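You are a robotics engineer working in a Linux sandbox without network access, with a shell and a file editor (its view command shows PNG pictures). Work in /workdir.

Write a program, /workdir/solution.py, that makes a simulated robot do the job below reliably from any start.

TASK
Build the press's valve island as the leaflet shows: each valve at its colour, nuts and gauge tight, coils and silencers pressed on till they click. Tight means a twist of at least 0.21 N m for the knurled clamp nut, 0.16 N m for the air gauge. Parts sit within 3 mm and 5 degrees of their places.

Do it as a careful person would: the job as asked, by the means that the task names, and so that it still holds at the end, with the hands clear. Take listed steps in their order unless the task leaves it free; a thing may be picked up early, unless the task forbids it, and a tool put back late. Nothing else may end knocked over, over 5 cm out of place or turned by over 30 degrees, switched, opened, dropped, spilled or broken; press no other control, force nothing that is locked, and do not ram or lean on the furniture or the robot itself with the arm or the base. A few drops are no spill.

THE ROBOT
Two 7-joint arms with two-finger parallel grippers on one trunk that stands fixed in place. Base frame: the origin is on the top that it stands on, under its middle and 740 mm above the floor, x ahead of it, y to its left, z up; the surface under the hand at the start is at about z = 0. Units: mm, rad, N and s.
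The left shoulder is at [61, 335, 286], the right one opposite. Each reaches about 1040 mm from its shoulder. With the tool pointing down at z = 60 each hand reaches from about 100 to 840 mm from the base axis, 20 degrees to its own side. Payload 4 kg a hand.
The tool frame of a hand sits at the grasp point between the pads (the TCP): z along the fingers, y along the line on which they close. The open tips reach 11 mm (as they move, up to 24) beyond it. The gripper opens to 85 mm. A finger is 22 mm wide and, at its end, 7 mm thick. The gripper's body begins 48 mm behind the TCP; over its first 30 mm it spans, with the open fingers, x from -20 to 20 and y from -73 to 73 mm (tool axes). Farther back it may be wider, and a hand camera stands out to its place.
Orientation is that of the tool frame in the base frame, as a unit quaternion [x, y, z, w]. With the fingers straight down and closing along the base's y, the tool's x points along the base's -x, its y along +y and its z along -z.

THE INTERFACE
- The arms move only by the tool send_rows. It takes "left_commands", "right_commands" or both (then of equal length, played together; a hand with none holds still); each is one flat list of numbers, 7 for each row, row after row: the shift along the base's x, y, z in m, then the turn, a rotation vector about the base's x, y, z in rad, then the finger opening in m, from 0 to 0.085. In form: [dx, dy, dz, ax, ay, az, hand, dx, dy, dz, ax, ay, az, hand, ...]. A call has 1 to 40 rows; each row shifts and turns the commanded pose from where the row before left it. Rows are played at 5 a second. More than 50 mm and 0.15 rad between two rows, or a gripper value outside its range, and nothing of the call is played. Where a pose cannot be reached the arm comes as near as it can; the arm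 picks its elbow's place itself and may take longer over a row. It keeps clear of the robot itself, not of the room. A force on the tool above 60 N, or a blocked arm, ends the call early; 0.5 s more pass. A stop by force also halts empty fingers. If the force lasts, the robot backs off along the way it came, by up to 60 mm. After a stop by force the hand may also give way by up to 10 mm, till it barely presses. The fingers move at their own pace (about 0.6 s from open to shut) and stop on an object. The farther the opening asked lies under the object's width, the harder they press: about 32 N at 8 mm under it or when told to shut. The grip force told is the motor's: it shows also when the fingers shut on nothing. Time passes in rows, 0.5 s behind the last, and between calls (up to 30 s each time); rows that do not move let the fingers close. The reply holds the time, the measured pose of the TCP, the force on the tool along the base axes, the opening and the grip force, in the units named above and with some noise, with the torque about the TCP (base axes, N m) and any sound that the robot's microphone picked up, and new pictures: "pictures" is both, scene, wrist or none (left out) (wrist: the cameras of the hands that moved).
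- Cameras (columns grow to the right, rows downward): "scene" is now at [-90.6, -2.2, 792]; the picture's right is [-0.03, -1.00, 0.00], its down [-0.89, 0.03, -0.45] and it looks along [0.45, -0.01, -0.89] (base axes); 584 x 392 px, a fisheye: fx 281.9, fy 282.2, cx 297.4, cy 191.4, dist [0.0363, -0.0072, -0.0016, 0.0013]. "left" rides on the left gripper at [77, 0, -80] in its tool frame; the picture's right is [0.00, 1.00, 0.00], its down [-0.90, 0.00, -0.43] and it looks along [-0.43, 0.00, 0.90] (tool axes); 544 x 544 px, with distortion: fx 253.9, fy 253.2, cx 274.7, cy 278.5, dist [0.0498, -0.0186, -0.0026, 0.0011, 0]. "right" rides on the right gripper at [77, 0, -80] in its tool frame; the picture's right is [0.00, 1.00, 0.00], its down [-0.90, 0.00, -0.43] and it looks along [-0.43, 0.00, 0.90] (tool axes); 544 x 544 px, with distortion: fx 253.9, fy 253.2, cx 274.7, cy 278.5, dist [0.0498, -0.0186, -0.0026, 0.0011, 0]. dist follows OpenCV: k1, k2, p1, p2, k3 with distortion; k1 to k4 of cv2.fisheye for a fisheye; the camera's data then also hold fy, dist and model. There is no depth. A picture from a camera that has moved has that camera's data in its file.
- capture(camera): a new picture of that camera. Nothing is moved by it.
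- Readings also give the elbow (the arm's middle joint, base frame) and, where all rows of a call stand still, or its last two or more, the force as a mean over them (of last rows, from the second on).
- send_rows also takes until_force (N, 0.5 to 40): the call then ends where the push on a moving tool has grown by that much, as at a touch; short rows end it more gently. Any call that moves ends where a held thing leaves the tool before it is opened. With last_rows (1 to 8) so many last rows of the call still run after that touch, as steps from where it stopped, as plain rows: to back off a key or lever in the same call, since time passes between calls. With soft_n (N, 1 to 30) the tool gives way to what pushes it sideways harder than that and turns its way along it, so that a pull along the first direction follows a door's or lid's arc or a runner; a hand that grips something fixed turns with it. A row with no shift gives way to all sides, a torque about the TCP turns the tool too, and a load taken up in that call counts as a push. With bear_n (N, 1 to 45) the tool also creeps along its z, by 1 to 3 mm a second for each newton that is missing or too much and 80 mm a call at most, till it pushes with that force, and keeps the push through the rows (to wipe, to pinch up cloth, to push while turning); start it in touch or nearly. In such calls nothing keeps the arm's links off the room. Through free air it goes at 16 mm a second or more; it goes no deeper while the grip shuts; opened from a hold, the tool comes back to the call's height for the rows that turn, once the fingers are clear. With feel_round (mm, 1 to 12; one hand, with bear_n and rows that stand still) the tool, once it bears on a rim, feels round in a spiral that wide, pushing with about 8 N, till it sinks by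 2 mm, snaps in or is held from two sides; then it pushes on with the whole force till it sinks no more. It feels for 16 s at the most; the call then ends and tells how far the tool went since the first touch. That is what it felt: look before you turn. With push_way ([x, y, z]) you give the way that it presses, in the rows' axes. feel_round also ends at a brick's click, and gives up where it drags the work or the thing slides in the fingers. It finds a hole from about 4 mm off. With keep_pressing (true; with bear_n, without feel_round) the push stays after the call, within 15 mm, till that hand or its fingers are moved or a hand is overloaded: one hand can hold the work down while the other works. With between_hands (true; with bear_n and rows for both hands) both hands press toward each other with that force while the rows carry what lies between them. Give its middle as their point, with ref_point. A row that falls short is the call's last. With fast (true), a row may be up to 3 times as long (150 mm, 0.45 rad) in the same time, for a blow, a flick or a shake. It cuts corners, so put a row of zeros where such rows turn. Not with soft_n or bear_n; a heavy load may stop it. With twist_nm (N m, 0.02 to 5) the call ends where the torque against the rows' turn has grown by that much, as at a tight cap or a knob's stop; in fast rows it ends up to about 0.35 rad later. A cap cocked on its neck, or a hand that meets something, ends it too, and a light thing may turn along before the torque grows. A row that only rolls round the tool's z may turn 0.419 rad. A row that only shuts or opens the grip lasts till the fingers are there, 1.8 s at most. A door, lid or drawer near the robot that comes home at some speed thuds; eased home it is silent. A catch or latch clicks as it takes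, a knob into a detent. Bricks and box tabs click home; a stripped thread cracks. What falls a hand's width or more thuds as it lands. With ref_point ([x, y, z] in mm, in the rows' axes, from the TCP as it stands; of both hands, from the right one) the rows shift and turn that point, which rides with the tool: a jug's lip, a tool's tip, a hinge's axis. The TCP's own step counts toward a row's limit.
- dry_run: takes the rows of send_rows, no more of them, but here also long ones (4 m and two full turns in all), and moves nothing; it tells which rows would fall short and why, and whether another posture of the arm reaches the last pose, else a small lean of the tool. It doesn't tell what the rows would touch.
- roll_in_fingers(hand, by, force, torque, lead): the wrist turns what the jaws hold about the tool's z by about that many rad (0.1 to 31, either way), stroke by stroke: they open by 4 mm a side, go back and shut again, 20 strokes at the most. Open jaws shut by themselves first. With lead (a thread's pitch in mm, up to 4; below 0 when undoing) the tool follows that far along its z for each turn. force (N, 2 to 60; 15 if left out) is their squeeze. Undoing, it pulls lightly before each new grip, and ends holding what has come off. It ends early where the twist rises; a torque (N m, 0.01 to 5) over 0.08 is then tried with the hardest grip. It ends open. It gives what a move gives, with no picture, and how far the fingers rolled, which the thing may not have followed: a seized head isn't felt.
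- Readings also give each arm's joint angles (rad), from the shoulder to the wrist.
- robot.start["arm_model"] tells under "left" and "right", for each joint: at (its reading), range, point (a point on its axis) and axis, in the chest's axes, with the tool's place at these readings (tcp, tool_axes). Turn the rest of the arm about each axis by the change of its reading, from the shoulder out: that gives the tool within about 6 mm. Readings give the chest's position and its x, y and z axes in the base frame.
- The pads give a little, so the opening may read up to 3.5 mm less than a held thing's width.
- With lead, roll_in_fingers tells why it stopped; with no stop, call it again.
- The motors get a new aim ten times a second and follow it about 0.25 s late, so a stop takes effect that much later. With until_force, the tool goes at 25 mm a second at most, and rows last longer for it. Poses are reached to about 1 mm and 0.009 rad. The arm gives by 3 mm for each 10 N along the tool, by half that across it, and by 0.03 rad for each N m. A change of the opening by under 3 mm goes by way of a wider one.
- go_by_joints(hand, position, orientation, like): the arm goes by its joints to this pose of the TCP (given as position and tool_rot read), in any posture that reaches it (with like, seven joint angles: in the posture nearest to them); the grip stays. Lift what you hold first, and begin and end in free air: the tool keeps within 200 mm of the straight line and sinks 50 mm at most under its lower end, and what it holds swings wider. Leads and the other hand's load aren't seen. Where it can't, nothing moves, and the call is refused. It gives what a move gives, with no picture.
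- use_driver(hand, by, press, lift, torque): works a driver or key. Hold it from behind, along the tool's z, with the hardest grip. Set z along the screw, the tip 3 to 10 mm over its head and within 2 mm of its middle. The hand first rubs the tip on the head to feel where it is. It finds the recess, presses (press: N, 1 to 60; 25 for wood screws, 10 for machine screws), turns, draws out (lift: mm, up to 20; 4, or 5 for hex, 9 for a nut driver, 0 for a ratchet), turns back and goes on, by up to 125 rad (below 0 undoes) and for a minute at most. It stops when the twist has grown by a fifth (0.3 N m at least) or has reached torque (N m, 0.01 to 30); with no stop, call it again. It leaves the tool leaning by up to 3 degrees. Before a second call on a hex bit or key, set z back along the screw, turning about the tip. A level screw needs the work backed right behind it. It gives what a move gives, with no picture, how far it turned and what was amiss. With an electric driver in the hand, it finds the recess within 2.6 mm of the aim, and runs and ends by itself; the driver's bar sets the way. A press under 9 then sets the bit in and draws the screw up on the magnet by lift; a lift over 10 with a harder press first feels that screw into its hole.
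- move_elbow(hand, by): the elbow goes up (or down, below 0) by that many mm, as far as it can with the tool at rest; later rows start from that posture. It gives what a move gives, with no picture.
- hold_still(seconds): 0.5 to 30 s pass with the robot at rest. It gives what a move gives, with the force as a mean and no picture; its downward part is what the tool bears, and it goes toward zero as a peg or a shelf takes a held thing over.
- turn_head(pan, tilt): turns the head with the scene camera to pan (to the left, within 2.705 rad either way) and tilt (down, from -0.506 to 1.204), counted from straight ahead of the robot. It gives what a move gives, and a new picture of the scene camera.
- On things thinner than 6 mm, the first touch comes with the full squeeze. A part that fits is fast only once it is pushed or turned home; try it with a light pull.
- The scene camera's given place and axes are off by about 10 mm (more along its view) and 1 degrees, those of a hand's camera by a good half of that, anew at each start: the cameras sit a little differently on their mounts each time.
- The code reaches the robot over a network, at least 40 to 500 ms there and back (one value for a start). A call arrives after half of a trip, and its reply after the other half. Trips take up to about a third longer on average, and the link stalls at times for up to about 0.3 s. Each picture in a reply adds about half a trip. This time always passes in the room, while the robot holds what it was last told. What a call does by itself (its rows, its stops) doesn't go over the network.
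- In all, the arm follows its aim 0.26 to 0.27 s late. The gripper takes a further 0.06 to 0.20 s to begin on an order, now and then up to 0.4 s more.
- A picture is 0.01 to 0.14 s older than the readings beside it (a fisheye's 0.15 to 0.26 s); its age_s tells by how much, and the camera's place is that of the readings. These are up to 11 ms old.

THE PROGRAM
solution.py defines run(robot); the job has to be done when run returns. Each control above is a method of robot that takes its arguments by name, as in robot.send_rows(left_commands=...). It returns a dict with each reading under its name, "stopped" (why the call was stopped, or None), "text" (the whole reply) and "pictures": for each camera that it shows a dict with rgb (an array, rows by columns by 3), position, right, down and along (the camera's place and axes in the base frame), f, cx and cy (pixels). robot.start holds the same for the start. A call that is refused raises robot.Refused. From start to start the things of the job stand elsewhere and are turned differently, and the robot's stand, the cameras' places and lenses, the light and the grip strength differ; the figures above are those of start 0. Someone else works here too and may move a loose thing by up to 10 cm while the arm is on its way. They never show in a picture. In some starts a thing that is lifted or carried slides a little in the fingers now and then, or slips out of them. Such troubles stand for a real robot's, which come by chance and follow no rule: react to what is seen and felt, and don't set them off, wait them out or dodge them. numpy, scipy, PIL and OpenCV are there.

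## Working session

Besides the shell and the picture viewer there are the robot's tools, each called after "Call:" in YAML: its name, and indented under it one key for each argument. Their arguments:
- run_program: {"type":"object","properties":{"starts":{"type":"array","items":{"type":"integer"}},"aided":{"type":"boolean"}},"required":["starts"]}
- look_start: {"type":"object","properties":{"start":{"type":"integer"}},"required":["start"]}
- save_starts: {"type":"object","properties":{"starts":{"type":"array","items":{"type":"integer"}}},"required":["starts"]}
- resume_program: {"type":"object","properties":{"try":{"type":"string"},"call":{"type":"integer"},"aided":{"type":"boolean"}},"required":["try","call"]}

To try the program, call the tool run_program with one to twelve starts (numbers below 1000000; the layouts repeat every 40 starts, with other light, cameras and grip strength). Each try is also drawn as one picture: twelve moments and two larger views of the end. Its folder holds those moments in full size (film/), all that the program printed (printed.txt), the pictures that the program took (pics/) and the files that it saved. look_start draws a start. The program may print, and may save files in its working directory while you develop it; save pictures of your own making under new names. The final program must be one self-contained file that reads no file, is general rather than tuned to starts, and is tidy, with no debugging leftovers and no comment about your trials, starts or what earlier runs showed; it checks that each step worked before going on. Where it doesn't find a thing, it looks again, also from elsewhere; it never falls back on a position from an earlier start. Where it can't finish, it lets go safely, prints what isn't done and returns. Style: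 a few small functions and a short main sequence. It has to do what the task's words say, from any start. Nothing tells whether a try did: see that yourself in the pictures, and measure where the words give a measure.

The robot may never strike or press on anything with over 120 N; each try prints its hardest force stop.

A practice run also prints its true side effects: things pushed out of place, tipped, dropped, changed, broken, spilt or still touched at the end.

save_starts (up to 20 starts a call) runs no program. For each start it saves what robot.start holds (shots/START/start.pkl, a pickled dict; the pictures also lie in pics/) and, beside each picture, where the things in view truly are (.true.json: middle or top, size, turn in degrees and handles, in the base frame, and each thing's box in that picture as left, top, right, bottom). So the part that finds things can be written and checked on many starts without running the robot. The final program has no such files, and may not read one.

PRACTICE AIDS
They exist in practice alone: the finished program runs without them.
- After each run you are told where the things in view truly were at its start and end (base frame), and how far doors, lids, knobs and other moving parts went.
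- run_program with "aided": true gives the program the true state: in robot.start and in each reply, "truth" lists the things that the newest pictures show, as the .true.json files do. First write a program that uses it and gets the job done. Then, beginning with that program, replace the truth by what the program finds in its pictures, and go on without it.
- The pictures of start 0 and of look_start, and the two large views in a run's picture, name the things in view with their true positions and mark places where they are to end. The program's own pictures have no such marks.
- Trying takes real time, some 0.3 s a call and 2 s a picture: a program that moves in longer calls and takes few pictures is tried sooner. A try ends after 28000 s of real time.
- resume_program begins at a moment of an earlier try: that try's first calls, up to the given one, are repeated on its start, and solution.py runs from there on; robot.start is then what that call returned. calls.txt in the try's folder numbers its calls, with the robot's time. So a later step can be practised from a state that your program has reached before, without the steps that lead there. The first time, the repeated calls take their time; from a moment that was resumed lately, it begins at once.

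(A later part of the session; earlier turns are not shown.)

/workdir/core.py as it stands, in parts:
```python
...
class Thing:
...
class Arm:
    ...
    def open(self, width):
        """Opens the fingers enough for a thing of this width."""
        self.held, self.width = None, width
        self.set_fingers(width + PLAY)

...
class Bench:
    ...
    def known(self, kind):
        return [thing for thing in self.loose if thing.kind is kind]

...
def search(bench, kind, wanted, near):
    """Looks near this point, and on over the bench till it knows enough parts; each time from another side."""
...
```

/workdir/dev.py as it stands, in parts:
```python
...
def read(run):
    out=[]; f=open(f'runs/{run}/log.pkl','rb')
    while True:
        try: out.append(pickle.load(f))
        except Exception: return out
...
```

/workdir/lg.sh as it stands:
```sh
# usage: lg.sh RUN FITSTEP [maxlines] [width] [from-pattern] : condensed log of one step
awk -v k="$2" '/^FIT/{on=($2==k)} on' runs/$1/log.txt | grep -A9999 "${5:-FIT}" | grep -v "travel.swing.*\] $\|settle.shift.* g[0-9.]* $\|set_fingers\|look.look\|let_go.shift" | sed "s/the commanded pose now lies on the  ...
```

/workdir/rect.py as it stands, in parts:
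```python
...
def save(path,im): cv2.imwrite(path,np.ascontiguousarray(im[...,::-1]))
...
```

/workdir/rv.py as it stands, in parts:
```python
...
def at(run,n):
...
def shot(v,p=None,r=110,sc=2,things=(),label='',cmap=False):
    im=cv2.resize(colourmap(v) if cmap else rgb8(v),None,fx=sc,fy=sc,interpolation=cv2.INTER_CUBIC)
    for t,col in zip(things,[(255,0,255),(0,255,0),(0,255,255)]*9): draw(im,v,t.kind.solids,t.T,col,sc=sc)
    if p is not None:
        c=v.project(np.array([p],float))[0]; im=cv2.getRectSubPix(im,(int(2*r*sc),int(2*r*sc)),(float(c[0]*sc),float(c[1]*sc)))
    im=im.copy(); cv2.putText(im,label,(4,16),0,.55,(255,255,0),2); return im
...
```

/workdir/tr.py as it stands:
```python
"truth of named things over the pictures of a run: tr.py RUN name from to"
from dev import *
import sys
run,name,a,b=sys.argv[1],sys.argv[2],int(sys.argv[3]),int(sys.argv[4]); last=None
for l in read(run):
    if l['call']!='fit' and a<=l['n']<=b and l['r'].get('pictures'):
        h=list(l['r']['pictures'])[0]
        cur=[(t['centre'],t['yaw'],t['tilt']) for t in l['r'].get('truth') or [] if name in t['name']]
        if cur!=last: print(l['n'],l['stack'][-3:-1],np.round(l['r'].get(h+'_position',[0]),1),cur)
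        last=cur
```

```bash
cd /workdir && sh lg.sh 018_start8 11 70 190; echo; sh lg.sh 018_start10 11 50 190
```

```text
FIT 11 clamp nut call 298 t 1041
 plan clamp nut (368.4 -446.4 0.1 y0 t0) q0.99 right w 28 (371.8 -447.3 29.5 y-15 t-15)
 seen nut 369,-446 t0 q0.95; silencer 394,-315 t0 q0.66
 plan clamp nut (369.0 -446.5 0.1 y0 t0) q0.95 right w 28 (372.4 -447.4 29.5 y-15 t-15)
 exam pick (368.5 -446.4 0.1 y0 t0) q1.00 moved [-0.5, 0.0, 0.0]
   #307 1080s r rise.shift n5  (371.3 -447.3 153.7 y-15 t-15) F[-1, 0, -1] g27.6 
 held (211.2 -200.6 124.7 y60 t0) q0.97 in hand [2.5, 0.1, 22.1]
   #313 1092s r push_home.shift n12 until=4 (213.3 -197.8 120.5 y45 t-15) F[1, 1, 0] g27.1 TOUCH
 held (211.1 -200.2 91.3 y60 t0) q0.99 in hand [2.7, 0.1, 22.3]
   #317 1097s r rise.shift n1  (215.8 -196.0 150.6 y45 t-15) F[0, 0, 0] g37.4 
 onseat [0.1, -0.1, 6.4]
TROUBLE Failed it does not sit right
   #327 1164s l screw_home.screw n0 by=10.0  (211.1 -199.9 116.9 y162 t-0) F[-1, 0, 1] g41.7 ['fingers rolled: 10.001', 'strokes: 5']
   #328 1210s l screw_home.screw n0 by=10.0  (210.5 -199.6 115.1 y129 t-1) F[-1, 0, 0] g41.7 ['fingers rolled: 10.001', 'strokes: 4']
   #330 1257s l screw_home.screw n0 by=10.0  (210.7 -199.5 114.4 y95 t-1) F[0, 0, 0] g41.6 ['fingers rolled: 10.001', 'strokes: 4']
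   #332 1310s l screw_home.screw n0 by=10.0  (211.5 -199.8 111.0 y-138 t-0) F[0, 0, 0] g41.6  torque asked for['fingers rolled: 7.854', 'strokes: 5']
   #334 1312s l rise.shift n2  (212.3 -198.6 149.5 y-138 t-0) F[1, 0, 1] g38.7 
 onseat [0.0, -0.0, -1.1]

FIT 11 clamp nut call 271 t 1008
 plan clamp nut (399.9 -403.6 0.1 y0 t0) q1.00 right w 28 (400.8 -406.9 29.5 y-75 t-15)
 seen silencer 304,-520 t0 q0.58; nut 400,-403 t0 q0.97
 plan clamp nut (400.1 -403.6 0.1 y0 t0) q0.97 right w 28 (401.0 -406.9 29.5 y-75 t-15)
 exam pick (400.4 -403.5 0.1 y0 t0) q0.99 moved [0.3, 0.1, 0.0]
   #278 1033s r rise.shift n5  (400.6 -408.1 154.0 y-75 t-15) F[0, -1, -1] g27.7 
 held (211.0 -299.9 124.9 y90 t0) q1.00 in hand [2.1, -0.0, 22.2]
   #284 1044s r push_home.shift n13 until=4 (214.8 -298.9 120.7 y15 t-15) F[-1, 0, 0] g27.7 TOUCH
 held (211.2 -299.8 91.7 y90 t0) q1.00 in hand [2.2, -0.0, 22.2]
   #288 1050s r rise.shift n1  (219.3 -297.5 152.5 y15 t-15) F[0, 0, -1] g37.4 
 onseat [-0.1, 0.1, 6.8]
TROUBLE Failed it does not sit right
   #301 1120s l screw_home.screw n0 by=10.0  (211.1 -300.3 116.8 y-123 t-0) F[0, 0, 0] g41.6 ['fingers rolled: 10.001', 'strokes: 4']
   #302 1176s l screw_home.screw n0 by=10.0  (211.2 -299.7 114.9 y24 t-0) F[0, -1, 0] g41.3 ['fingers rolled: 10.001', 'strokes: 5']
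   #303 1223s l screw_home.screw n0 by=10.0  (211.7 -299.7 113.0 y-10 t-1) F[0, 0, 0] g41.3 ['fingers rolled: 10.001', 'strokes: 5']
   #305 1266s l screw_home.screw n0 by=10.0  (211.1 -300.1 111.7 y-53 t-0) F[0, 0, 0] g41.3  torque asked for['fingers rolled: 7.697', 'strokes: 5']
   #307 1268s l rise.shift n2  (210.2 -299.6 148.8 y-53 t-0) F[0, 0, -1] g38.4 
 onseat [0.2, 0.2, -0.9]
```

```bash
cd /workdir && sed -n 796,826p runs/018_start1/log.txt | cut -c1-170; python3 - <<'E'
from rv import *
run='018_start1'
ns=[n for n,l in ((l['n'],l) for l in read(run) if l['call']!='fit') if l['r'].get('pictures') and n>578]
print(ns)
ims=[]
for n in ns[:1]+ns[-1:]:
    b,v=at(run,n)
    print([(t['name'],t['centre'],t['yaw'],t['tilt']) for t in v.truth])
    ims.append(shot(v,np.array([324,-234,8.]),things=b.known(S.SILENCER)+[b.rack],sc=3,r=120,label=str(n)))
print(b.rack.T)
save('pics/m.png',mont(ims,2))
E
```

```text
   #572 1993s r open.set_fingers n3  (253.2 -109.6 171.2 y30 t-0) F[-1, 0, 0] g25.4 
   #573 1994s r look.look n2  (253.2 -109.6 171.2 y30 t-0) F[-1, 0, 0] g25.4  PIC
   #574 1997s r open.set_fingers n3  (253.2 -109.6 171.2 y30 t-0) F[-1, 0, 0] g85.1 
   #575 2005s r travel.swing n0  (259.4 -107.7 140.1 y180 t-0) F[0, -1, 0] g85.1 q[0.8, 0.2, -0.1, 2.2, 0.0, 0.7, 2.3] 
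   #576 2006s r look.look n2  (259.5 -107.7 140.2 y180 t-0) F[0, -1, 0] g85.1  PIC
   #577 2017s r travel.swing n0  (241.1 -107.8 139.3 y0 t-0) F[0, 1, 0] g85.1 q[0.9, 0.2, 0.0, 2.3, -0.0, 0.7, -0.9] 
   #578 2018s r look.look n2  (241.1 -107.8 139.3 y0 t-0) F[-1, 1, 0] g85.1  PIC
 onseat None
TROUBLE Failed it does not sit right
   #579 2024s r travel.swing n0  (253.1 -145.4 259.9 y90 t-0) F[0, 0, 0] g85.1 q[0.7, -0.0, -0.1, 2.1, 0.0, 1.1, 0.8] 
   #580 2025s r look.look n2  (253.1 -145.4 259.9 y90 t-0) F[0, -1, -1] g85.1  PIC
 seen silencer 324,-234 t89 q0.96
TROUBLE Lost there is none within reach
   #581 2039s r travel.swing n0  (333.9 -199.6 260.0 y-105 t-0) F[0, 1, 0] g85.1 q[0.5, 0.0, 0.1, 2.0, -0.0, 1.1, -2.3] 
   #582 2040s r look.look n2  (333.9 -199.5 260.1 y-105 t-0) F[0, 0, 0] g85.1  PIC
 seen 
TROUBLE Lost there is none within reach
   #583 2050s r travel.swing n0  (290.2 -244.1 260.5 y15 t-0) F[1, 0, 0] g85.1 q[0.3, -0.1, -0.0, 2.1, -0.0, 1.1, -0.1] 
   #584 2051s r look.look n2  (290.2 -244.0 260.5 y15 t-0) F[0, 0, 0] g85.1  PIC
 seen silencer 324,-234 t89 q0.93
TROUBLE Lost there is none within reach
   #585 2062s r travel.swing n0  (356.2 -252.8 260.1 y150 t-0) F[0, 1, 0] g85.1 q[0.3, 0.1, 0.1, 2.0, -0.0, 1.1, 2.4] 
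   #586 2063s r look.look n2  (356.2 -252.7 260.2 y150 t-0) F[0, 1, 0] g85.1  PIC
 seen silencer 324,-234 t89 q0.87
TROUBLE Lost there is none within reach
   #587 2078s r travel.swing n0  (305.6 -203.3 259.9 y-60 t-0) F[-1, 0, -1] g85.1 q[0.4, -0.0, -0.0, 2.0, 0.0, 1.1, -1.5] 
   #588 2079s r look.look n2  (305.7 -203.3 259.9 y-60 t-0) F[1, -1, 0] g85.1  PIC
 seen silencer 324,-234 t89 q0.90
TROUBLE Lost there is none within reach
Traceback (most recent call last):
  File "solution.py", line 1512, in _trying
[580, 582, 584, 586, 588]
[('throttle plate', [275.0, 71.0, 40.0], -90.0, 0), ('throttle plate', [275.0, 110.0, 40.0], -90.0, 0), ('red valve', [274.0, 70.0, 70.0], -90.0, 0), ('throttle plate', [275.0, -10.0, 40.0], -90.0, 0), ('green valve', [275.0, 30.0, 70.0], -90.0, 0), ('throttle plate', [275.0, 30.0, 40.0], 90.0, 0), ('yellow valve', [274.0, -10.0, 70.0], -90.0, 0), ('black clamp bar', [261.0, 51.0, 79.0], -90.0, 0), ('black coil', [289.0, 31.0, 90.0], -48.0, 0), ('black coil', [288.0, 70.0, 90.0], 123.0, 0), ('black coil', [288.0, -10.0, 90.0], 32.0, 0), ('white silencer', [300.0, -108.0, 60.0], -14.0, 0), ('knurled clamp nut', [261.0, -50.0, 91.0], 16.0, 0), ('white silencer', [324.0, -234.0, 8.0], -25.0, 90)]
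[('throttle plate', [275.0, 71.0, 40.0], -90.0, 0), ('blue valve', [274.0, 110.0, 70.0], -89.0, 0), ('throttle plate', [275.0, 110.0, 40.0], -90.0, 0), ('red valve', [274.0, 70.0, 70.0], -90.0, 0), ('throttle plate', [275.0, -10.0, 40.0], -90.0, 0), ('green valve', [275.0, 30.0, 70.0], -90.0, 0), ('throttle plate', [275.0, 30.0, 40.0], 90.0, 0), ('yellow valve', [274.0, -10.0, 70.0], -90.0, 0), ('black clamp bar', [261.0, 51.0, 79.0], -90.0, 0), ('black coil', [288.0, 110.0, 90.0], 121.0, 0), ('black coil', [289.0, 31.0, 90.0], -48.0, 0), ('black coil', [288.0, 70.0, 90.0], 123.0, 0), ('black coil', [288.0, -10.0, 90.0], 32.0, 0), ('knurled clamp nut', [261.0, 150.0, 91.0], 112.0, 0), ('white silencer', [300.0, -108.0, 60.0], -14.0, 0), ('knurled clamp nut', [261.0, -50.0, 91.0], 16.0, 0)]
[[   1.     0.     0.   355. ]
 [  -0.     1.     0.  -284.8]
 [   0.     0.     1.     0. ]
 [   0.     0.     0.     1. ]]
```

View /workdir/pics/m.png

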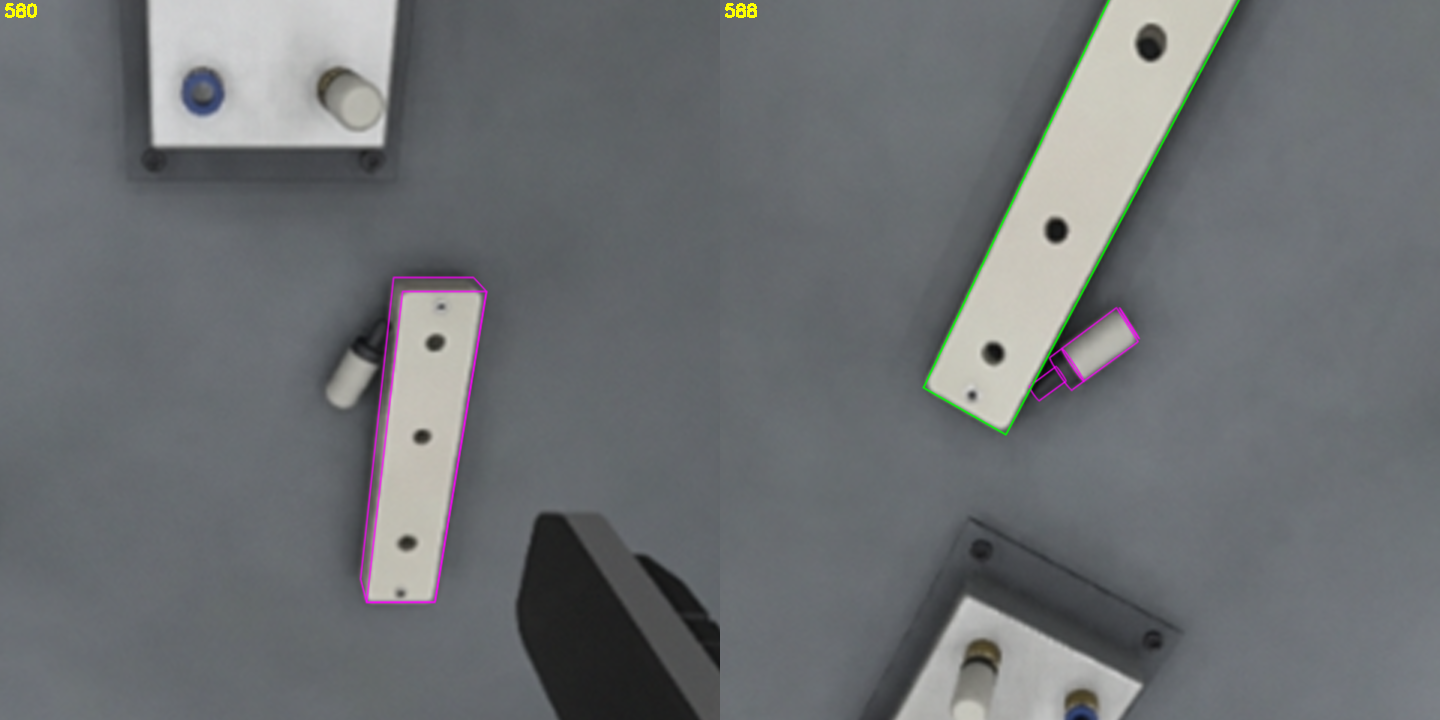

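```bash
cd /workdir && cat > t30.py <<'E'
"slip statistics"
import glob,re,sys
for f in sorted(glob.glob('runs/01[5-9]_*/log.txt')+glob.glob('runs/02*/log.txt')):
    L=open(f).read().split('\n'); man=[l for l in L if l.startswith(' cal')]
    man=re.search(r'\((\S+) (\S+)',man[-1]).groups() if man else None
    for i,l in enumerate(L):
        if 'slipped' in l and l.startswith('TROUBLE'):
            fit=[x for x in L[:i] if x.startswith('FIT')][-1].split(' call')[0]
            g=max(j for j in range(i) if 'grip.set' in L[j])
            P=lambda x:re.search(r'#(\d+) (\d+)s \w (\S+).*?\((\S+) (\S+) (\S+)',x).groups()
            a,b=P(L[g]),P(L[i-1])
            nxt=[x for x in L[i:] if x.startswith(' exam pick')][:1]
            print(f[5:-8],fit,'man',man and [round(float(m)) for m in man],'grip',a[3:5],'+%ds'%(int(b[1])-int(a[1])),b[2],b[3:],'->',nxt and nxt[0][11:45])
E
python3 t30.py | tr -d "'"
```

```text
015_start12 FIT 5 blue valve man [275, -50] grip (245.4, 407.3) +2s settle.shift (244.9, 406.8, 162.1) -> (290.0 362.3 11.0 y-6 t90) q1.00 m
015_start2 FIT 1 throttle plate man [275, 0] grip (456.5, 40.0) +3s travel.swing (274.4, 60.3, 147.7) -> (480.8 517.6 0.1 y105 t0) q0.98 mo
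015_start2 FIT 10 clamp nut man [275, 0] grip (565.0, -329.9) +2s settle.shift (564.8, -331.7, 157.3) -> []
015_start22 FIT 7 green valve man [275, 50] grip (402.8, 579.3) +2s settle.shift (398.7, 581.4, 159.9) -> (470.1 550.7 11.0 y99 t90) q0.94 m
016_start11 FIT 0 air gauge man [274, 50] grip (289.3, -320.6) +2s settle.shift (290.3, -318.4, 164.1) -> []
016_start2 FIT 5 blue valve man [275, 0] grip (344.8, 360.2) +6s travel.swing (454.9, 25.1, 158.8) -> (452.9 22.8 0.0 y180 t0) q0.86 mov
016_start3 FIT 3 throttle plate man [275, 0] grip (299.8, 494.8) +2s settle.shift (298.9, 495.3, 148.6) -> (299.3 496.6 0.1 y11 t0) q1.00 mov
017_start1 FIT 9 clamp bar man [275, 50] grip (576.7, 353.2) +2s rise.shift (576.7, 354.1, 152.4) -> (566.1 370.3 9.0 y30 t90) q0.76 mo
017_start11 FIT 2 throttle plate man [274, 50] grip (189.9, 300.8) +2s rise.shift (192.8, 302.2, 147.1) -> (367.2 180.4 0.1 y115 t0) q1.00 mo
017_start11 FIT 5 blue valve man [274, 50] grip (516.1, 431.1) +5s travel.swing (383.0, 166.3, 161.6) -> (495.2 329.8 0.0 y-6 t0) q0.77 mov
017_start11 FIT 10 clamp nut man [274, 50] grip (485.6, -135.3) +2s rise.shift (486.1, -135.2, 154.8) -> (472.6 -310.9 0.1 y0 t0) q0.98 mov
017_start2 FIT 3 throttle plate man [275, 0] grip (546.4, 194.7) +2s rise.shift (546.5, 195.1, 149.1) -> (192.1 400.9 0.1 y99 t0) q1.00 mov
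017_start2 FIT 4 throttle plate man [275, 0] grip (537.2, 206.6) +2s rise.shift (538.9, 206.7, 150.0) -> (530.5 206.2 0.1 y82 t0) q1.00 mov
017_start2 FIT 15 coil man [275, 0] grip (259.2, -462.0) +1s rise.shift (258.1, -460.4, 163.6) -> (117.3 -576.1 11.0 y-140 t90) q0.6
018_start1 FIT 6 red valve man [275, 50] grip (415.5, 276.9) +5s travel.swing (285.7, 77.0, 158.2) -> (386.7 49.8 0.0 y-45 t0) q0.90 mov
018_start1 FIT 6 red valve man [275, 50] grip (386.8, 49.9) +2s rise.shift (385.4, 48.0, 159.2) -> (409.8 68.5 10.6 y-86 t90) q0.93 m
018_start1 FIT 7 green valve man [275, 50] grip (287.0, 494.4) +2s rise.shift (286.8, 493.8, 158.0) -> (209.1 603.9 10.6 y-167 t90) q0.82
018_start1 FIT 11 clamp nut man [275, 50] grip (459.2, -236.5) +2s rise.shift (461.0, -236.0, 151.8) -> (445.8 -267.7 0.1 y0 t0) q0.97 mov
018_start1 FIT 17 silencer man [275, 50] grip (386.0, -297.3) +5s travel.swing (253.1, -109.6, 171.2) -> []
018_start15 FIT 7 green valve man [275, -150] grip (351.3, 275.7) +2s rise.shift (350.1, 276.0, 160.6) -> (353.3 275.3 0.0 y-8 t0) q0.87 mov
018_start15 FIT 8 yellow valve man [275, -150] grip (368.5, 107.5) +2s rise.shift (368.5, 108.1, 159.3) -> (369.8 104.9 0.0 y-69 t0) q0.96 mo
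018_start18 FIT 0 air gauge man [275, 100] grip (355.0, -284.8) +1s rise.shift (355.9, -286.2, 168.1) -> (467.2 -332.8 2.8 y157 t45) q0.96 
018_start18 FIT 13 coil man [275, 100] grip (366.5, -112.4) +2s rise.shift (366.2, -112.9, 162.7) -> (181.3 -296.7 0.0 y0 t0) q0.69 mov
018_start21 FIT 0 air gauge man [275, 150] grip (465.3, -223.8) +5s travel.swing (390.8, 201.9, 177.2) -> (373.4 59.4 2.8 y159 t45) q0.86 mo
018_start21 FIT 8 yellow valve man [275, 150] grip (288.2, 532.5) +2s rise.shift (286.1, 532.4, 156.5) -> (312.1 529.1 0.0 y-42 t0) q0.99 mo
018_start21 FIT 15 coil man [275, 150] grip (170.0, -302.8) +2s rise.shift (169.8, -303.5, 164.8) -> (165.9 -311.9 11.0 y-97 t90) q0.69
018_start21 FIT 15 coil man [275, 150] grip (167.6, -328.0) +11s travel.swing (489.7, -138.7, 153.1) -> (494.5 -145.8 0.0 y0 t0) q0.87 mov
018_start24 FIT 15 coil man [225, 100] grip (184.0, -409.5) +5s travel.swing (275.1, -114.1, 184.2) -> (261.7 -268.4 0.0 y0 t0) q0.64 mov
018_start5 FIT 3 throttle plate man [275, -50] grip (109.5, 57.8) +3s rise.shift (109.6, 57.5, 151.3) -> (102.7 90.3 0.1 y116 t0) q1.00 mov
```

```bash
cd /workdir && sh lg.sh 018_start24 12 48 170 "FIT 12 coil"; echo; sh lg.sh 018_start14 12 40 170 "FIT 12 coil"; grep -h -B1 -A3 "REFUSED" runs/018_start{5,8,10,18}/log.txt | cut -c1-190 | head -50
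```

```text
FIT 12 coil call 345 t 1408
 plan coil (239.0 -194.2 0.0 y0 t0) q1.00 right w 22 (242.1 -192.4 30.8 y30 t-15)
 seen coil 158,-166 t0 q0.99; coil 238,-194 t0 q0.97
 plan coil (238.6 -194.4 0.0 y0 t0) q0.97 right w 22 (241.7 -192.6 30.8 y30 t-15)
 exam pick (239.9 -193.1 0.0 y0 t0) q0.66 moved [1.3, 1.3, 0.0]
   #353 1432s r rise.shift n5  (241.6 -192.0 157.2 y30 t-15) F[0, 0, 0] g21.6 
 held (234.8 159.6 125.5 y-32 t21) q0.74 in hand [2.4, -0.0, 14.5]
 held (238.9 159.8 124.9 y-30 t0) q0.98 in hand [2.4, -0.0, 14.4]
   #359 1445s r push_home.shift n19 until=4 (234.4 160.6 125.0 y0 t-6) F[0, 0, 0] g21.6 TOUCH
   #360 1448s r insert.push_home n3 bear_=18 feel_=3 (233.0 160.5 118.6 y0 t-7) F[-1, 0, 1] g21.6 ['the right : [-1.2, -0.3, -6.3]']
 held (237.0 160.9 88.8 y-30 t1) q0.81 in hand [2.4, -0.0, 14.4]
   #362 1451s r rise.shift n2  (232.7 160.4 154.8 y0 t-7) F[0, 0, -1] g21.6 
 held (237.8 160.0 124.8 y-30 t0) q0.99 in hand [2.3, -0.0, 14.4]
   #367 1458s r push_home.shift n19 until=4 (234.1 160.2 124.7 y-0 t-6) F[-1, 0, 0] g21.6 TOUCH
   #368 1461s r insert.push_home n3 bear_=18 feel_=3 (233.3 160.1 118.7 y-0 t-7) F[0, 0, 1] g21.6 ['the right : [-0.7, -1.0, -5.6]']
 held (237.4 160.4 88.8 y-30 t0) q0.81 in hand [2.4, -0.0, 14.4]
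   #370 1464s r rise.shift n2  (232.2 161.3 155.5 y-0 t-7) F[-1, -1, 0] g21.6 
 held (239.5 159.5 123.9 y-30 t0) q0.99 in hand [2.3, -0.1, 14.4]
   #377 1473s r push_home.shift n18 until=4 (233.0 159.4 123.5 y-0 t-6) F[-2, 0, 0] g21.6 TOUCH
   #378 1490s r insert.push_home n3 bear_=18 feel_=3 (231.8 160.0 118.4 y0 t-7) F[2, -3, 8] g21.6 ['the right : [-1.3, 0.4, -1.0]']
 held (236.1 160.4 88.4 y-30 t1) q0.81 in hand [2.3, -0.1, 14.4]
   #380 1493s r rise.shift n2  (227.4 161.4 150.9 y-0 t-7) F[0, 0, -1] g21.6 
TROUBLE Failed it does not go onto its seat
 held (231.5 161.3 120.7 y-30 t0) q0.79 in hand [2.3, -0.1, 14.4]
   #384 1508s r set_down.shift n13 until=3 (396.7 208.8 34.3 y15 t-7) F[-1, 0, 0] g21.6 TOUCH
   #387 1512s r rise.shift n4  (394.3 208.4 151.1 y15 t-7) F[0, 0, -1] g31.7 
 seen coil 406,212 t0 q1.00
 plan coil (406.8 212.4 0.0 y0 t0) q1.00 right w 22 (406.8 212.4 28.8 y0 t-0)
 seen coil 406,212 t0 q0.96
 plan coil (406.8 212.6 0.0 y0 t0) q0.96 right w 22 (406.8 212.6 28.8 y0 t-0)
 exam pick (408.5 212.6 0.0 y0 t0) q0.59 moved [1.7, -0.0, 0.0]
   #396 1537s r rise.shift n5  (407.4 211.5 155.4 y0 t-0) F[1, 1, -1] g22.3 
 held (241.2 159.8 124.8 y-0 t24) q0.94 in hand [-4.1, -0.0, 15.5]
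TROUBLE Failed no hand can get there
 held (241.2 159.9 124.8 y-0 t24) q0.91 in hand [-4.1, -0.0, 15.6]
   #403 1556s r set_down.shift n14 until=3 (405.3 200.2 31.4 y-60 t-24) F[0, 1, 1] g22.3 TOUCH
   #406 1560s r rise.shift n4  (407.8 194.3 152.4 y-60 t-24) F[-1, 0, 0] g31.7 
 seen coil 396,217 t0 q0.96
 plan coil (396.1 217.3 0.0 y0 t0) q0.96 right w 22 (396.1 217.3 28.8 y-60 t-0)
 seen coil 395,217 t0 q1.00
 plan coil (396.0 217.7 0.0 y0 t0) q1.00 right w 22 (396.0 217.7 28.8 y-60 t-0)
 exam pick (397.1 216.2 0.0 y0 t0) q0.54 moved [1.1, -1.5, 0.0]
   #414 1585s r rise.shift n5  (397.5 215.9 153.2 y-60 t-0) F[-1, 0, -1] g21.8 
 held (237.8 160.0 126.5 y60 t3) q0.83 in hand [-0.4, -0.0, 11.9]
   #420 1596s r push_home.shift n18 until=4 (239.0 160.0 120.6 y0 t-4) F[0, -1, 1] g21.8 TOUCH
   #421 1599s r insert.push_home n3 bear_=18 feel_=3 (239.5 160.0 102.6 y0 t-3) F[-1, -2, 1] g21.8 ['the right : [0.3, -0.1, -0.9]', 'heard: snap']
   #423 1602s r rise.shift n2  (238.8 160.4 150.2 y0 t-3) F[-1, 0, 0] g32.1 
 onseat [-0.1, 0.2, 0.5]

FIT 12 coil call 340 t 1341
 plan coil (208.1 -300.0 0.0 y0 t0) q1.00 left w 22 (208.1 -300.0 28.8 y-105 t-0)
 seen coil 103,-201 t0 q1.00; coil 208,-300 t0 q1.00; silencer 380,-289 t0 q0.74
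 plan coil (208.2 -300.3 0.0 y0 t0) q1.00 left w 22 (208.2 -300.3 28.8 y-105 t-0)
 exam pick (208.3 -301.4 0.0 y0 t0) q0.58 moved [0.0, -1.1, 0.0]
   #352 1380s l rise.shift n5  (207.4 -298.8 150.6 y-105 t-0) F[1, 1, 0] g21.5 
 held (288.8 109.8 114.9 y105 t0) q0.70 in hand [-0.5, -0.0, 21.9]
 held (288.7 109.6 125.1 y0 t0) q0.08 in hand [-0.5, -0.0, 21.9]
   #358 1401s l push_home.shift n18 until=4 (288.7 108.1 109.5 y-105 t-0) F[1, 0, 0] g21.5 
   #359 1415s l insert.push_home n3 bear_=18 feel_=3 (290.4 110.5 106.2 y-105 t-5) F[1, -1, 2] g21.5 ['the left : [1.5, 2.5, -1.6]']
 held (288.1 108.9 68.4 y-1 t5) q0.03 in hand [-0.5, -0.0, 21.9]
   #361 1418s l rise.shift n2  (289.4 111.6 162.7 y-105 t-5) F[0, 0, -1] g21.5 
 held (289.8 109.4 124.7 y0 t0) q0.08 in hand [-0.5, -0.0, 21.9]
   #369 1429s l push_home.shift n18 until=4 (289.9 110.2 121.1 y-106 t-0) F[0, 0, 0] g21.5 TOUCH
   #370 1443s l insert.push_home n3 bear_=18 feel_=3 (288.9 110.2 106.8 y-105 t-4) F[-1, -1, 1] g21.5 ['the left : [-0.7, 0.6, -0.2]']
 held (287.1 109.2 69.0 y-0 t4) q0.07 in hand [-0.5, -0.0, 21.9]
   #372 1446s l rise.shift n2  (289.6 110.6 163.3 y-105 t-4) F[0, 0, 0] g21.5 
 held (288.5 109.7 124.4 y-0 t0) q0.05 in hand [-0.5, -0.0, 21.9]
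   #381 1459s l push_home.shift n19 until=4 (287.3 108.3 109.1 y-105 t-0) F[0, 0, -1] g21.5 
   #382 1472s l insert.push_home n3 bear_=18 feel_=3 (290.4 110.2 106.6 y-106 t-4) F[-1, 0, 2] g21.5 ['the left : [2.8, 1.8, -1.6]']
 held (288.2 109.7 68.8 y-1 t4) q0.05 in hand [-0.5, -0.0, 21.9]
   #384 1475s l rise.shift n2  (290.8 109.0 163.7 y-106 t-4) F[0, -1, -1] g21.5 
TROUBLE Failed it does not go onto its seat
 held (288.9 108.1 125.6 y-1 t4) q0.10 in hand [-0.5, -0.0, 21.9]
   #388 1489s l set_down.shift n13 until=3 (429.5 137.8 39.5 y-105 t-0) F[1, 0, -1] g21.5 
   #390 1492s l rise.shift n4  (430.4 138.2 151.7 y-105 t-0) F[0, -1, 0] g31.7 
 seen 
 plan coil (162.1 -136.0 0.0 y0 t0) q0.99 left w 22 (162.1 -136.0 28.8 y180 t-0)
 seen coil 103,-201 t0 q0.99; coil 161,-136 t0 q1.00
 plan coil (161.8 -136.6 0.0 y0 t0) q1.00 left w 22 (161.8 -136.6 28.8 y180 t-0)
 exam pick (160.8 -136.6 0.0 y0 t0) q0.61 moved [-1.0, -0.1, 0.0]
   #398 1517s l rise.shift n5  (161.7 -137.3 152.5 y-180 t-0) F[1, -1, -1] g21.7 
 held (288.8 109.6 119.6 y-0 t0) q0.92 in hand [-0.8, -0.0, 17.7]
 held (289.3 110.1 123.8 y-0 t0) q0.92 in hand [-0.9, -0.0, 17.7]
   #405 1531s l push_home.shift n18 until=4 (288.1 110.5 109.1 y180 t-0) F[-1, 0, 2] g21.7 ['heard: snap']
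   #407 1533s l rise.shift n2  (286.9 110.8 148.3 y180 t-0) F[1, 0, 0] g31.5 
 onseat [0.1, 0.1, 0.3]
   #129 521s r open.set_fingers n3  (275.3 -70.3 146.4 y90 t-0) F[0, 1, 1] g85.0 
   REFUSED go_by_joints it found no way there; nothing moved [185.0, 233.0, 140.0] [1.4, 0.8, -0.0, 1.3, 0.0, 1.1, 1.0]
   #130 524s r swing.swing n0  (265.5 89.7 149.9 y112 t-0) F[1, -1, 0] g85.0 q[1.1, 0.5, 0.0, 1.7, -0.0, 0.9, 0.9] 
   REFUSED go_by_joints it found no way there; nothing moved [185.0, 233.0, 140.0] [1.4, 0.8, -0.0, 1.3, 0.0, 1.1, 1.0]
   #131 526s r swing.swing n0  (232.8 166.1 145.5 y124 t-0) F[0, 0, 0] g85.0 q[1.2, 0.7, -0.0, 1.5, 0.0, 1.0, 0.9] 
   REFUSED go_by_joints it found no way there; nothing moved [185.0, 233.0, 140.0] [1.4, 0.8, -0.0, 1.3, 0.0, 1.1, 1.0]
TROUBLE Blocked the robot refused: it found no way there; nothing moved
 plan throttle plate (147.1 270.4 0.1 y29 t0) q0.91 right w 56 (151.2 272.6 25.2 y29 t-30)
   #132 529s r travel.swing n0  (161.1 189.4 145.4 y106 t-15) F[-1, 1, 0] g85.0 q[1.3, 0.5, 0.0, 1.8, -0.1, 0.6, 0.6] 
--
 plan coil (74.6 -247.2 0.0 y0 t0) q1.00 left w 22 (75.5 -243.7 36.8 y75 t-15)
   REFUSED go_by_joints it found no way there; nothing moved [76.0, -244.0, 152.0] [1.5, 0.6, 0.0, 1.6, -0.1, 0.7, -2.7]
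   #436 1627s l swing.swing n0  (168.1 -170.0 148.7 y-23 t-7) F[0, 0, 0] g32.1 q[1.3, 0.6, 0.0, 1.7, -0.1, 0.8, -0.9] 
   REFUSED go_by_joints it found no way there; nothing moved [76.0, -244.0, 152.0] [1.5, 0.6, 0.0, 1.6, -0.1, 0.7, -2.7]
   #437 1630s l swing.swing n0  (124.8 -209.5 149.8 y26 t-11) F[0, 2, 0] g32.1 q[1.4, 0.6, 0.0, 1.6, -0.1, 0.8, -1.8] 
   REFUSED go_by_joints it found no way there; nothing moved [76.0, -244.0, 152.0] [1.5, 0.6, 0.0, 1.6, -0.1, 0.7, -2.7]
TROUBLE Blocked the robot refused: it found no way there; nothing moved
 plan coil (74.6 -247.2 0.0 y0 t0) q1.00 left w 22 (78.1 -241.2 37.0 y60 t-30)
   #438 1634s l open.set_fingers n3  (124.7 -209.5 149.9 y26 t-11) F[1, 0, 0] g85.2 
--
   #386 1519s l travel.swing n0  (496.0 40.1 226.9 y32 t-11) F[-1, 0, 1] g32.2 q[0.5, 0.5, -0.0, 1.5, -0.1, 1.0, -1.0] 
   REFUSED go_by_joints it found no way there; nothing moved [123.0, -266.0, 152.0] [1.4, 0.7, 0.0, 1.4, -0.2, 0.8, -2.3]
   #387 1522s l swing.swing n0  (351.0 -151.4 191.0 y45 t-13) F[0, 0, 0] g32.2 q[0.9, 0.6, 0.0, 1.5, -0.2, 0.9, -1.6] 
   REFUSED go_by_joints it found no way there; nothing moved [123.0, -266.0, 152.0] [1.4, 0.7, 0.0, 1.4, -0.2, 0.8, -2.3]
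   #388 1524s l swing.swing n0  (244.5 -220.5 171.8 y52 t-14) F[-1, 1, 0] g32.2 q[1.2, 0.6, 0.0, 1.4, -0.2, 0.9, -2.0] 
   REFUSED go_by_joints it found no way there; nothing moved [123.0, -266.0, 152.0] [1.4, 0.7, 0.0, 1.4, -0.2, 0.8, -2.3]
TROUBLE Blocked the robot refused: it found no way there; nothing moved
 plan coil (118.4 -273.9 0.0 y0 t0) q1.00 left w 22 (118.4 -264.2 37.3 y-90 t-45)
   #389 1527s l open.set_fingers n3  (244.9 -220.9 171.9 y52 t-14) F[0, 0, 0] g85.2 
--
   #400 1526s l open.set_fingers n3  (366.4 -76.8 260.1 y-90 t-0) F[0, 0, 0] g32.7 
   REFUSED go_by_joints it found no way there; nothing moved [181.0, -297.0, 150.0] [1.4, 0.9, 0.0, 0.9, 0.0, 1.3, 0.5]
   #401 1528s l swing.swing n0  (294.8 -199.7 211.6 y-98 t-0) F[0, 0, 0] g32.7 q[1.1, 0.7, -0.0, 1.1, 0.0, 1.3, 0.5] 
   REFUSED go_by_joints it found no way there; nothing moved [181.0, -297.0, 150.0] [1.4, 0.9, 0.0, 0.9, 0.0, 1.3, 0.5]
   #402 1529s l swing.swing n0  (242.8 -253.3 181.6 y-101 t-0) F[-1, 0, 0] g32.7 q[1.2, 0.8, -0.0, 1.0, 0.0, 1.3, 0.5] 
   REFUSED go_by_joints it found no way there; nothing moved [181.0, -297.0, 150.0] [1.4, 0.9, 0.0, 0.9, 0.0, 1.3, 0.5]
TROUBLE Blocked the robot refused: it found no way there; nothing moved
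 plan coil (181.1 -296.6 0.0 y0 t0) q0.98 left w 22 (181.1 -296.6 36.8 y-45 t-0)
   #403 1536s l travel.swing n0  (180.7 -296.7 149.8 y-45 t-0) F[0, 0, 0] g32.7 q[1.4, 0.9, 0.0, 0.9, -0.0, 1.3, -0.6] 
--
   #411 1564s l travel.swing n0  (207.5 -248.8 233.3 y150 t-0) F[0, 0, 0] g31.3 q[1.3, 0.7, -0.0, 1.0, 0.0, 1.4, 2.3] 
   REFUSED go_by_joints it found no way there; nothing moved [181.0, -296.0, 150.0] [1.4, 0.9, 0.0, 0.9, -0.0, 1.3, 2.5]
   #412 1565s l swing.swing n0  (195.1 -274.5 192.0 y142 t-0) F[0, -1, 0] g31.3 q[1.3, 0.8, -0.1, 0.9, 0.0, 1.4, 2.4] 
   REFUSED go_by_joints it found no way there; nothing moved [181.0, -296.0, 150.0] [1.4, 0.9, 0.0, 0.9, -0.0, 1.3, 2.5]
   #413 1566s l swing.swing n0  (188.4 -285.4 171.2 y139 t-0) F[0, -1, 0] g31.3 q[1.3, 0.9, -0.0, 0.9, 0.0, 1.3, 2.5] 
   REFUSED go_by_joints it found no way there; nothing moved [181.0, -296.0, 150.0] [1.4, 0.9, 0.0, 0.9, -0.0, 1.3, 2.5]
TROUBLE Blocked the robot refused: it found no way there; nothing moved
 plan coil (181.1 -296.2 0.0 y0 t0) q1.00 left w 22 (181.1 -296.2 36.8 y-45 t-0)
   #414 1572s l travel.swing n0  (130.0 -2.9 340.4 y139 t-0) F[0, 0, 0] g31.3 q[1.3, 0.1, -0.1, 1.7, 0.0, 1.4, 2.5] 
```

```bash
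cd /workdir && grep -n "PIC" runs/018_start14/log.txt | awk -F'#' '{split($2,a," "); if (a[1]>=345 && a[1]<=392) print a[1], a[4]}' | tr '\n' ';'; python3 tr.py 018_start14 coil 345 516 | cut -c1-260 | head -30; python3 rv.py 018_start14 4 349 354 356 360 366 371 383 385
```

```text
347 look.look;349 look.look;354 look.look;356 look.look;360 look.look;363 look.look;371 look.look;374 look.look;383 look.look;385 look.look;391 look.look;347 ['observe', 'look'] [ 208.1 -299.4  150. ] [([162.0, -136.0, 16.0], 132.0, 0), ([103.0, -201.0, 16.0], 8.0, 0), ([208.0, -300.0, 16.0], 57.0, 0), ([183.0, -418.0, 16.0], -96.0, 0)]
354 ['follow_held', 'look'] [289.3 109.9 152.8] [([162.0, -136.0, 16.0], 132.0, 0), ([103.0, -201.0, 16.0], 8.0, 0), ([288.0, 110.0, 141.0], 162.0, 0)]
356 ['follow_held', 'look'] [288.6 109.1 163. ] [([289.0, 111.0, 151.0], 57.0, 0)]
360 ['follow_held', 'look'] [290.4 110.4 106.2] [([290.0, 112.0, 94.0], 57.0, 5)]
363 ['follow_held', 'look'] [289.7 108.8 162.6] [([290.0, 110.0, 151.0], 57.0, 0)]
371 ['follow_held', 'look'] [288.9 110.3 106.8] [([289.0, 112.0, 95.0], 57.0, 4)]
374 ['follow_held', 'look'] [288.2 109.5 162.3] [([289.0, 111.0, 150.0], 57.0, 1)]
383 ['follow_held', 'look'] [290.4 110.2 106.6] [([290.0, 111.0, 94.0], 57.0, 4)]
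385 ['follow_held', 'look'] [291.  108.6 163.4] [([291.0, 110.0, 151.0], 57.0, 4)]
391 ['observe', 'look'] [430.4 138.2 150.7] [([427.0, 140.0, 16.0], 61.0, 0)]
393 ['observe', 'look'] [ 162.2 -136.5  150.3] [([162.0, -136.0, 16.0], 132.0, 0), ([103.0, -201.0, 16.0], 8.0, 0), ([427.0, 140.0, 16.0], 61.0, 0)]
400 ['follow_held', 'look'] [287.9 109.7 153.3] [([290.0, 110.0, 134.0], 131.0, 1), ([427.0, 140.0, 16.0], 61.0, 0)]
402 ['follow_held', 'look'] [288.4 110.2 157.5] [([290.0, 110.0, 139.0], 131.0, 1), ([427.0, 140.0, 16.0], 61.0, 0)]
408 ['find_on_seat', 'look'] [286.9 110.8 147.8] [([290.0, 110.0, 90.0], 131.0, 0), ([427.0, 140.0, 16.0], 61.0, 0)]
410 ['observe', 'look'] [ 103.  -201.7  149.9] [([103.0, -201.0, 16.0], 8.0, 0), ([427.0, 140.0, 16.0], 61.0, 0), ([183.0, -418.0, 16.0], -96.0, 0)]
418 ['pick', 'look'] [ 104.5 -200.4   37.3] [([103.0, -201.0, 16.0], 8.0, 0), ([427.0, 140.0, 16.0], 61.0, 0)]
423 ['follow_held', 'look'] [288.5  69.1 161.5] [([290.0, 110.0, 90.0], 131.0, 0), ([289.0, 70.0, 141.0], 113.0, 0), ([427.0, 140.0, 16.0], 61.0, 0)]
433 ['find_on_seat', 'look'] [289.6  68.3 148.6] [([290.0, 110.0, 90.0], 131.0, 0), ([290.0, 70.0, 90.0], 113.0, 0), ([427.0, 140.0, 16.0], 61.0, 0)]
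439 ['pick', 'look'] [427.3 139.1  35.4] [([427.0, 140.0, 16.0], 61.0, 0)]
445 ['follow_held', 'look'] [289.3  30.4 161.5] [([290.0, 110.0, 90.0], 131.0, 0), ([290.0, 70.0, 90.0], 113.0, 0), ([289.0, 30.0, 141.0], 45.0, 0)]
451 ['find_on_seat', 'look'] [287.7  30.4 149.9] [([290.0, 110.0, 90.0], 131.0, 0), ([290.0, 70.0, 90.0], 113.0, 0), ([290.0, 31.0, 90.0], 45.0, 0)]
453 ['observe', 'look'] [ 182.9 -414.1  152.3] [([290.0, 31.0, 90.0], 45.0, 0), ([183.0, -418.0, 16.0], -96.0, 0)]
469 ['follow_held', 'look'] [291.1  -7.8 161.6] [([290.0, 70.0, 90.0], 113.0, 0), ([290.0, 31.0, 90.0], 45.0, 0), ([289.0, -10.0, 140.0], -145.0, 0)]
477 ['find_on_seat', 'look'] [291.2  -4.7 151.2] [([290.0, 70.0, 90.0], 113.0, 0), ([290.0, 31.0, 90.0], 45.0, 0), ([289.0, -9.0, 90.0], -146.0, 0)]
480 ['observe', 'look'] [ 327.6 -217.   150.2] [([290.0, 31.0, 90.0], 45.0, 0)]
486 ['follow_held', 'look'] [ 298.7 -107.6  170.9] [([290.0, 70.0, 90.0], 113.0, 0), ([290.0, 31.0, 90.0], 45.0, 0), ([289.0, -9.0, 90.0], -146.0, 0)]
497 ['observe', 'look'] [ 380.4 -288.9  150.1] [([290.0, 31.0, 90.0], 45.0, 0)]
506 ['follow_held', 'look'] [ 249.8 -108.3  171. ] [([290.0, 31.0, 90.0], 45.0, 0), ([289.0, -9.0, 90.0], -146.0, 0)]
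349 [('black coil', [208.0, -300.0, 16.0], 57.0, 0)]
354 [('black coil', [288.0, 110.0, 141.0], 162.0, 0)]
356 [('black coil', [289.0, 111.0, 151.0], 57.0, 0)]
360 [('black coil', [290.0, 112.0, 94.0], 57.0, 5)]Traceback (most recent call last):
  File "/workdir/rv.py", line 30, in <module>
    b,v=at(run,n); a=b.arm; near=sorted(v.truth,key=lambda t:np.linalg.norm(t['centre']-a.T[:3,3]))[:1]
        ~~^^^^^^^
  File "/workdir/rv.py", line 15, in at
    b.manifold,b.leaflet,b.rack,b.arm=d['manifold'],d['leaflet'],des(d['rack']),b.arms[d['arm']]
                                      ~^^^^^^^^^^^^
TypeError: 'NoneType' object is not subscriptable
```

```bash
cd /workdir && python3 - <<'E'
from rv import *
ims=[]
for run,ns in (('018_start14',(349,354,356,391)),('018_start24',None)):
    if ns is None: ns=[l['n'] for l in read(run) if l['call']!='fit' and l['r'].get('pictures') and 349<=l['n']<=362][:4]
    for n in ns:
        b,v=at(run,n); a=b.arm; near=sorted(v.truth,key=lambda t:np.linalg.norm(t['centre']-a.T[:3,3]))[:1]
        print(n,[(t['name'],t['centre'],t['yaw'],t['tilt']) for t in near], a.T[:3,3])
        ims.append(shot(v,np.array(near[0]['centre']),r=70,sc=3,things=[S.Thing(a.held.kind,a.T@a.held.T)] if a.held else [],label=str(n)))
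save('pics/m.png',mont(ims,4))
E
```

```text
349 [('black coil', [208.0, -300.0, 16.0], 57.0, 0)] [ 208.8 -301.    30. ]
354 [('black coil', [288.0, 110.0, 141.0], 162.0, 0)] [289.3 109.9 152.8]
356 [('black coil', [289.0, 111.0, 151.0], 57.0, 0)] [288.6 109.1 163. ]
391 [('black coil', [427.0, 140.0, 16.0], 61.0, 0)] [430.4 138.2 150.7]
350 [('black coil', [239.0, -194.0, 16.0], -40.0, 0)] [ 242.7 -193.    31.6]
355 [('black coil', [237.0, 160.0, 140.0], -71.0, 1)] [242.  159.7 155. ]
357 [('black coil', [236.0, 160.0, 140.0], -72.0, 21)] [235.  159.8 155. ]
361 [('black coil', [234.0, 161.0, 104.0], -72.0, 22)] [232.9 160.6 118.9]
```

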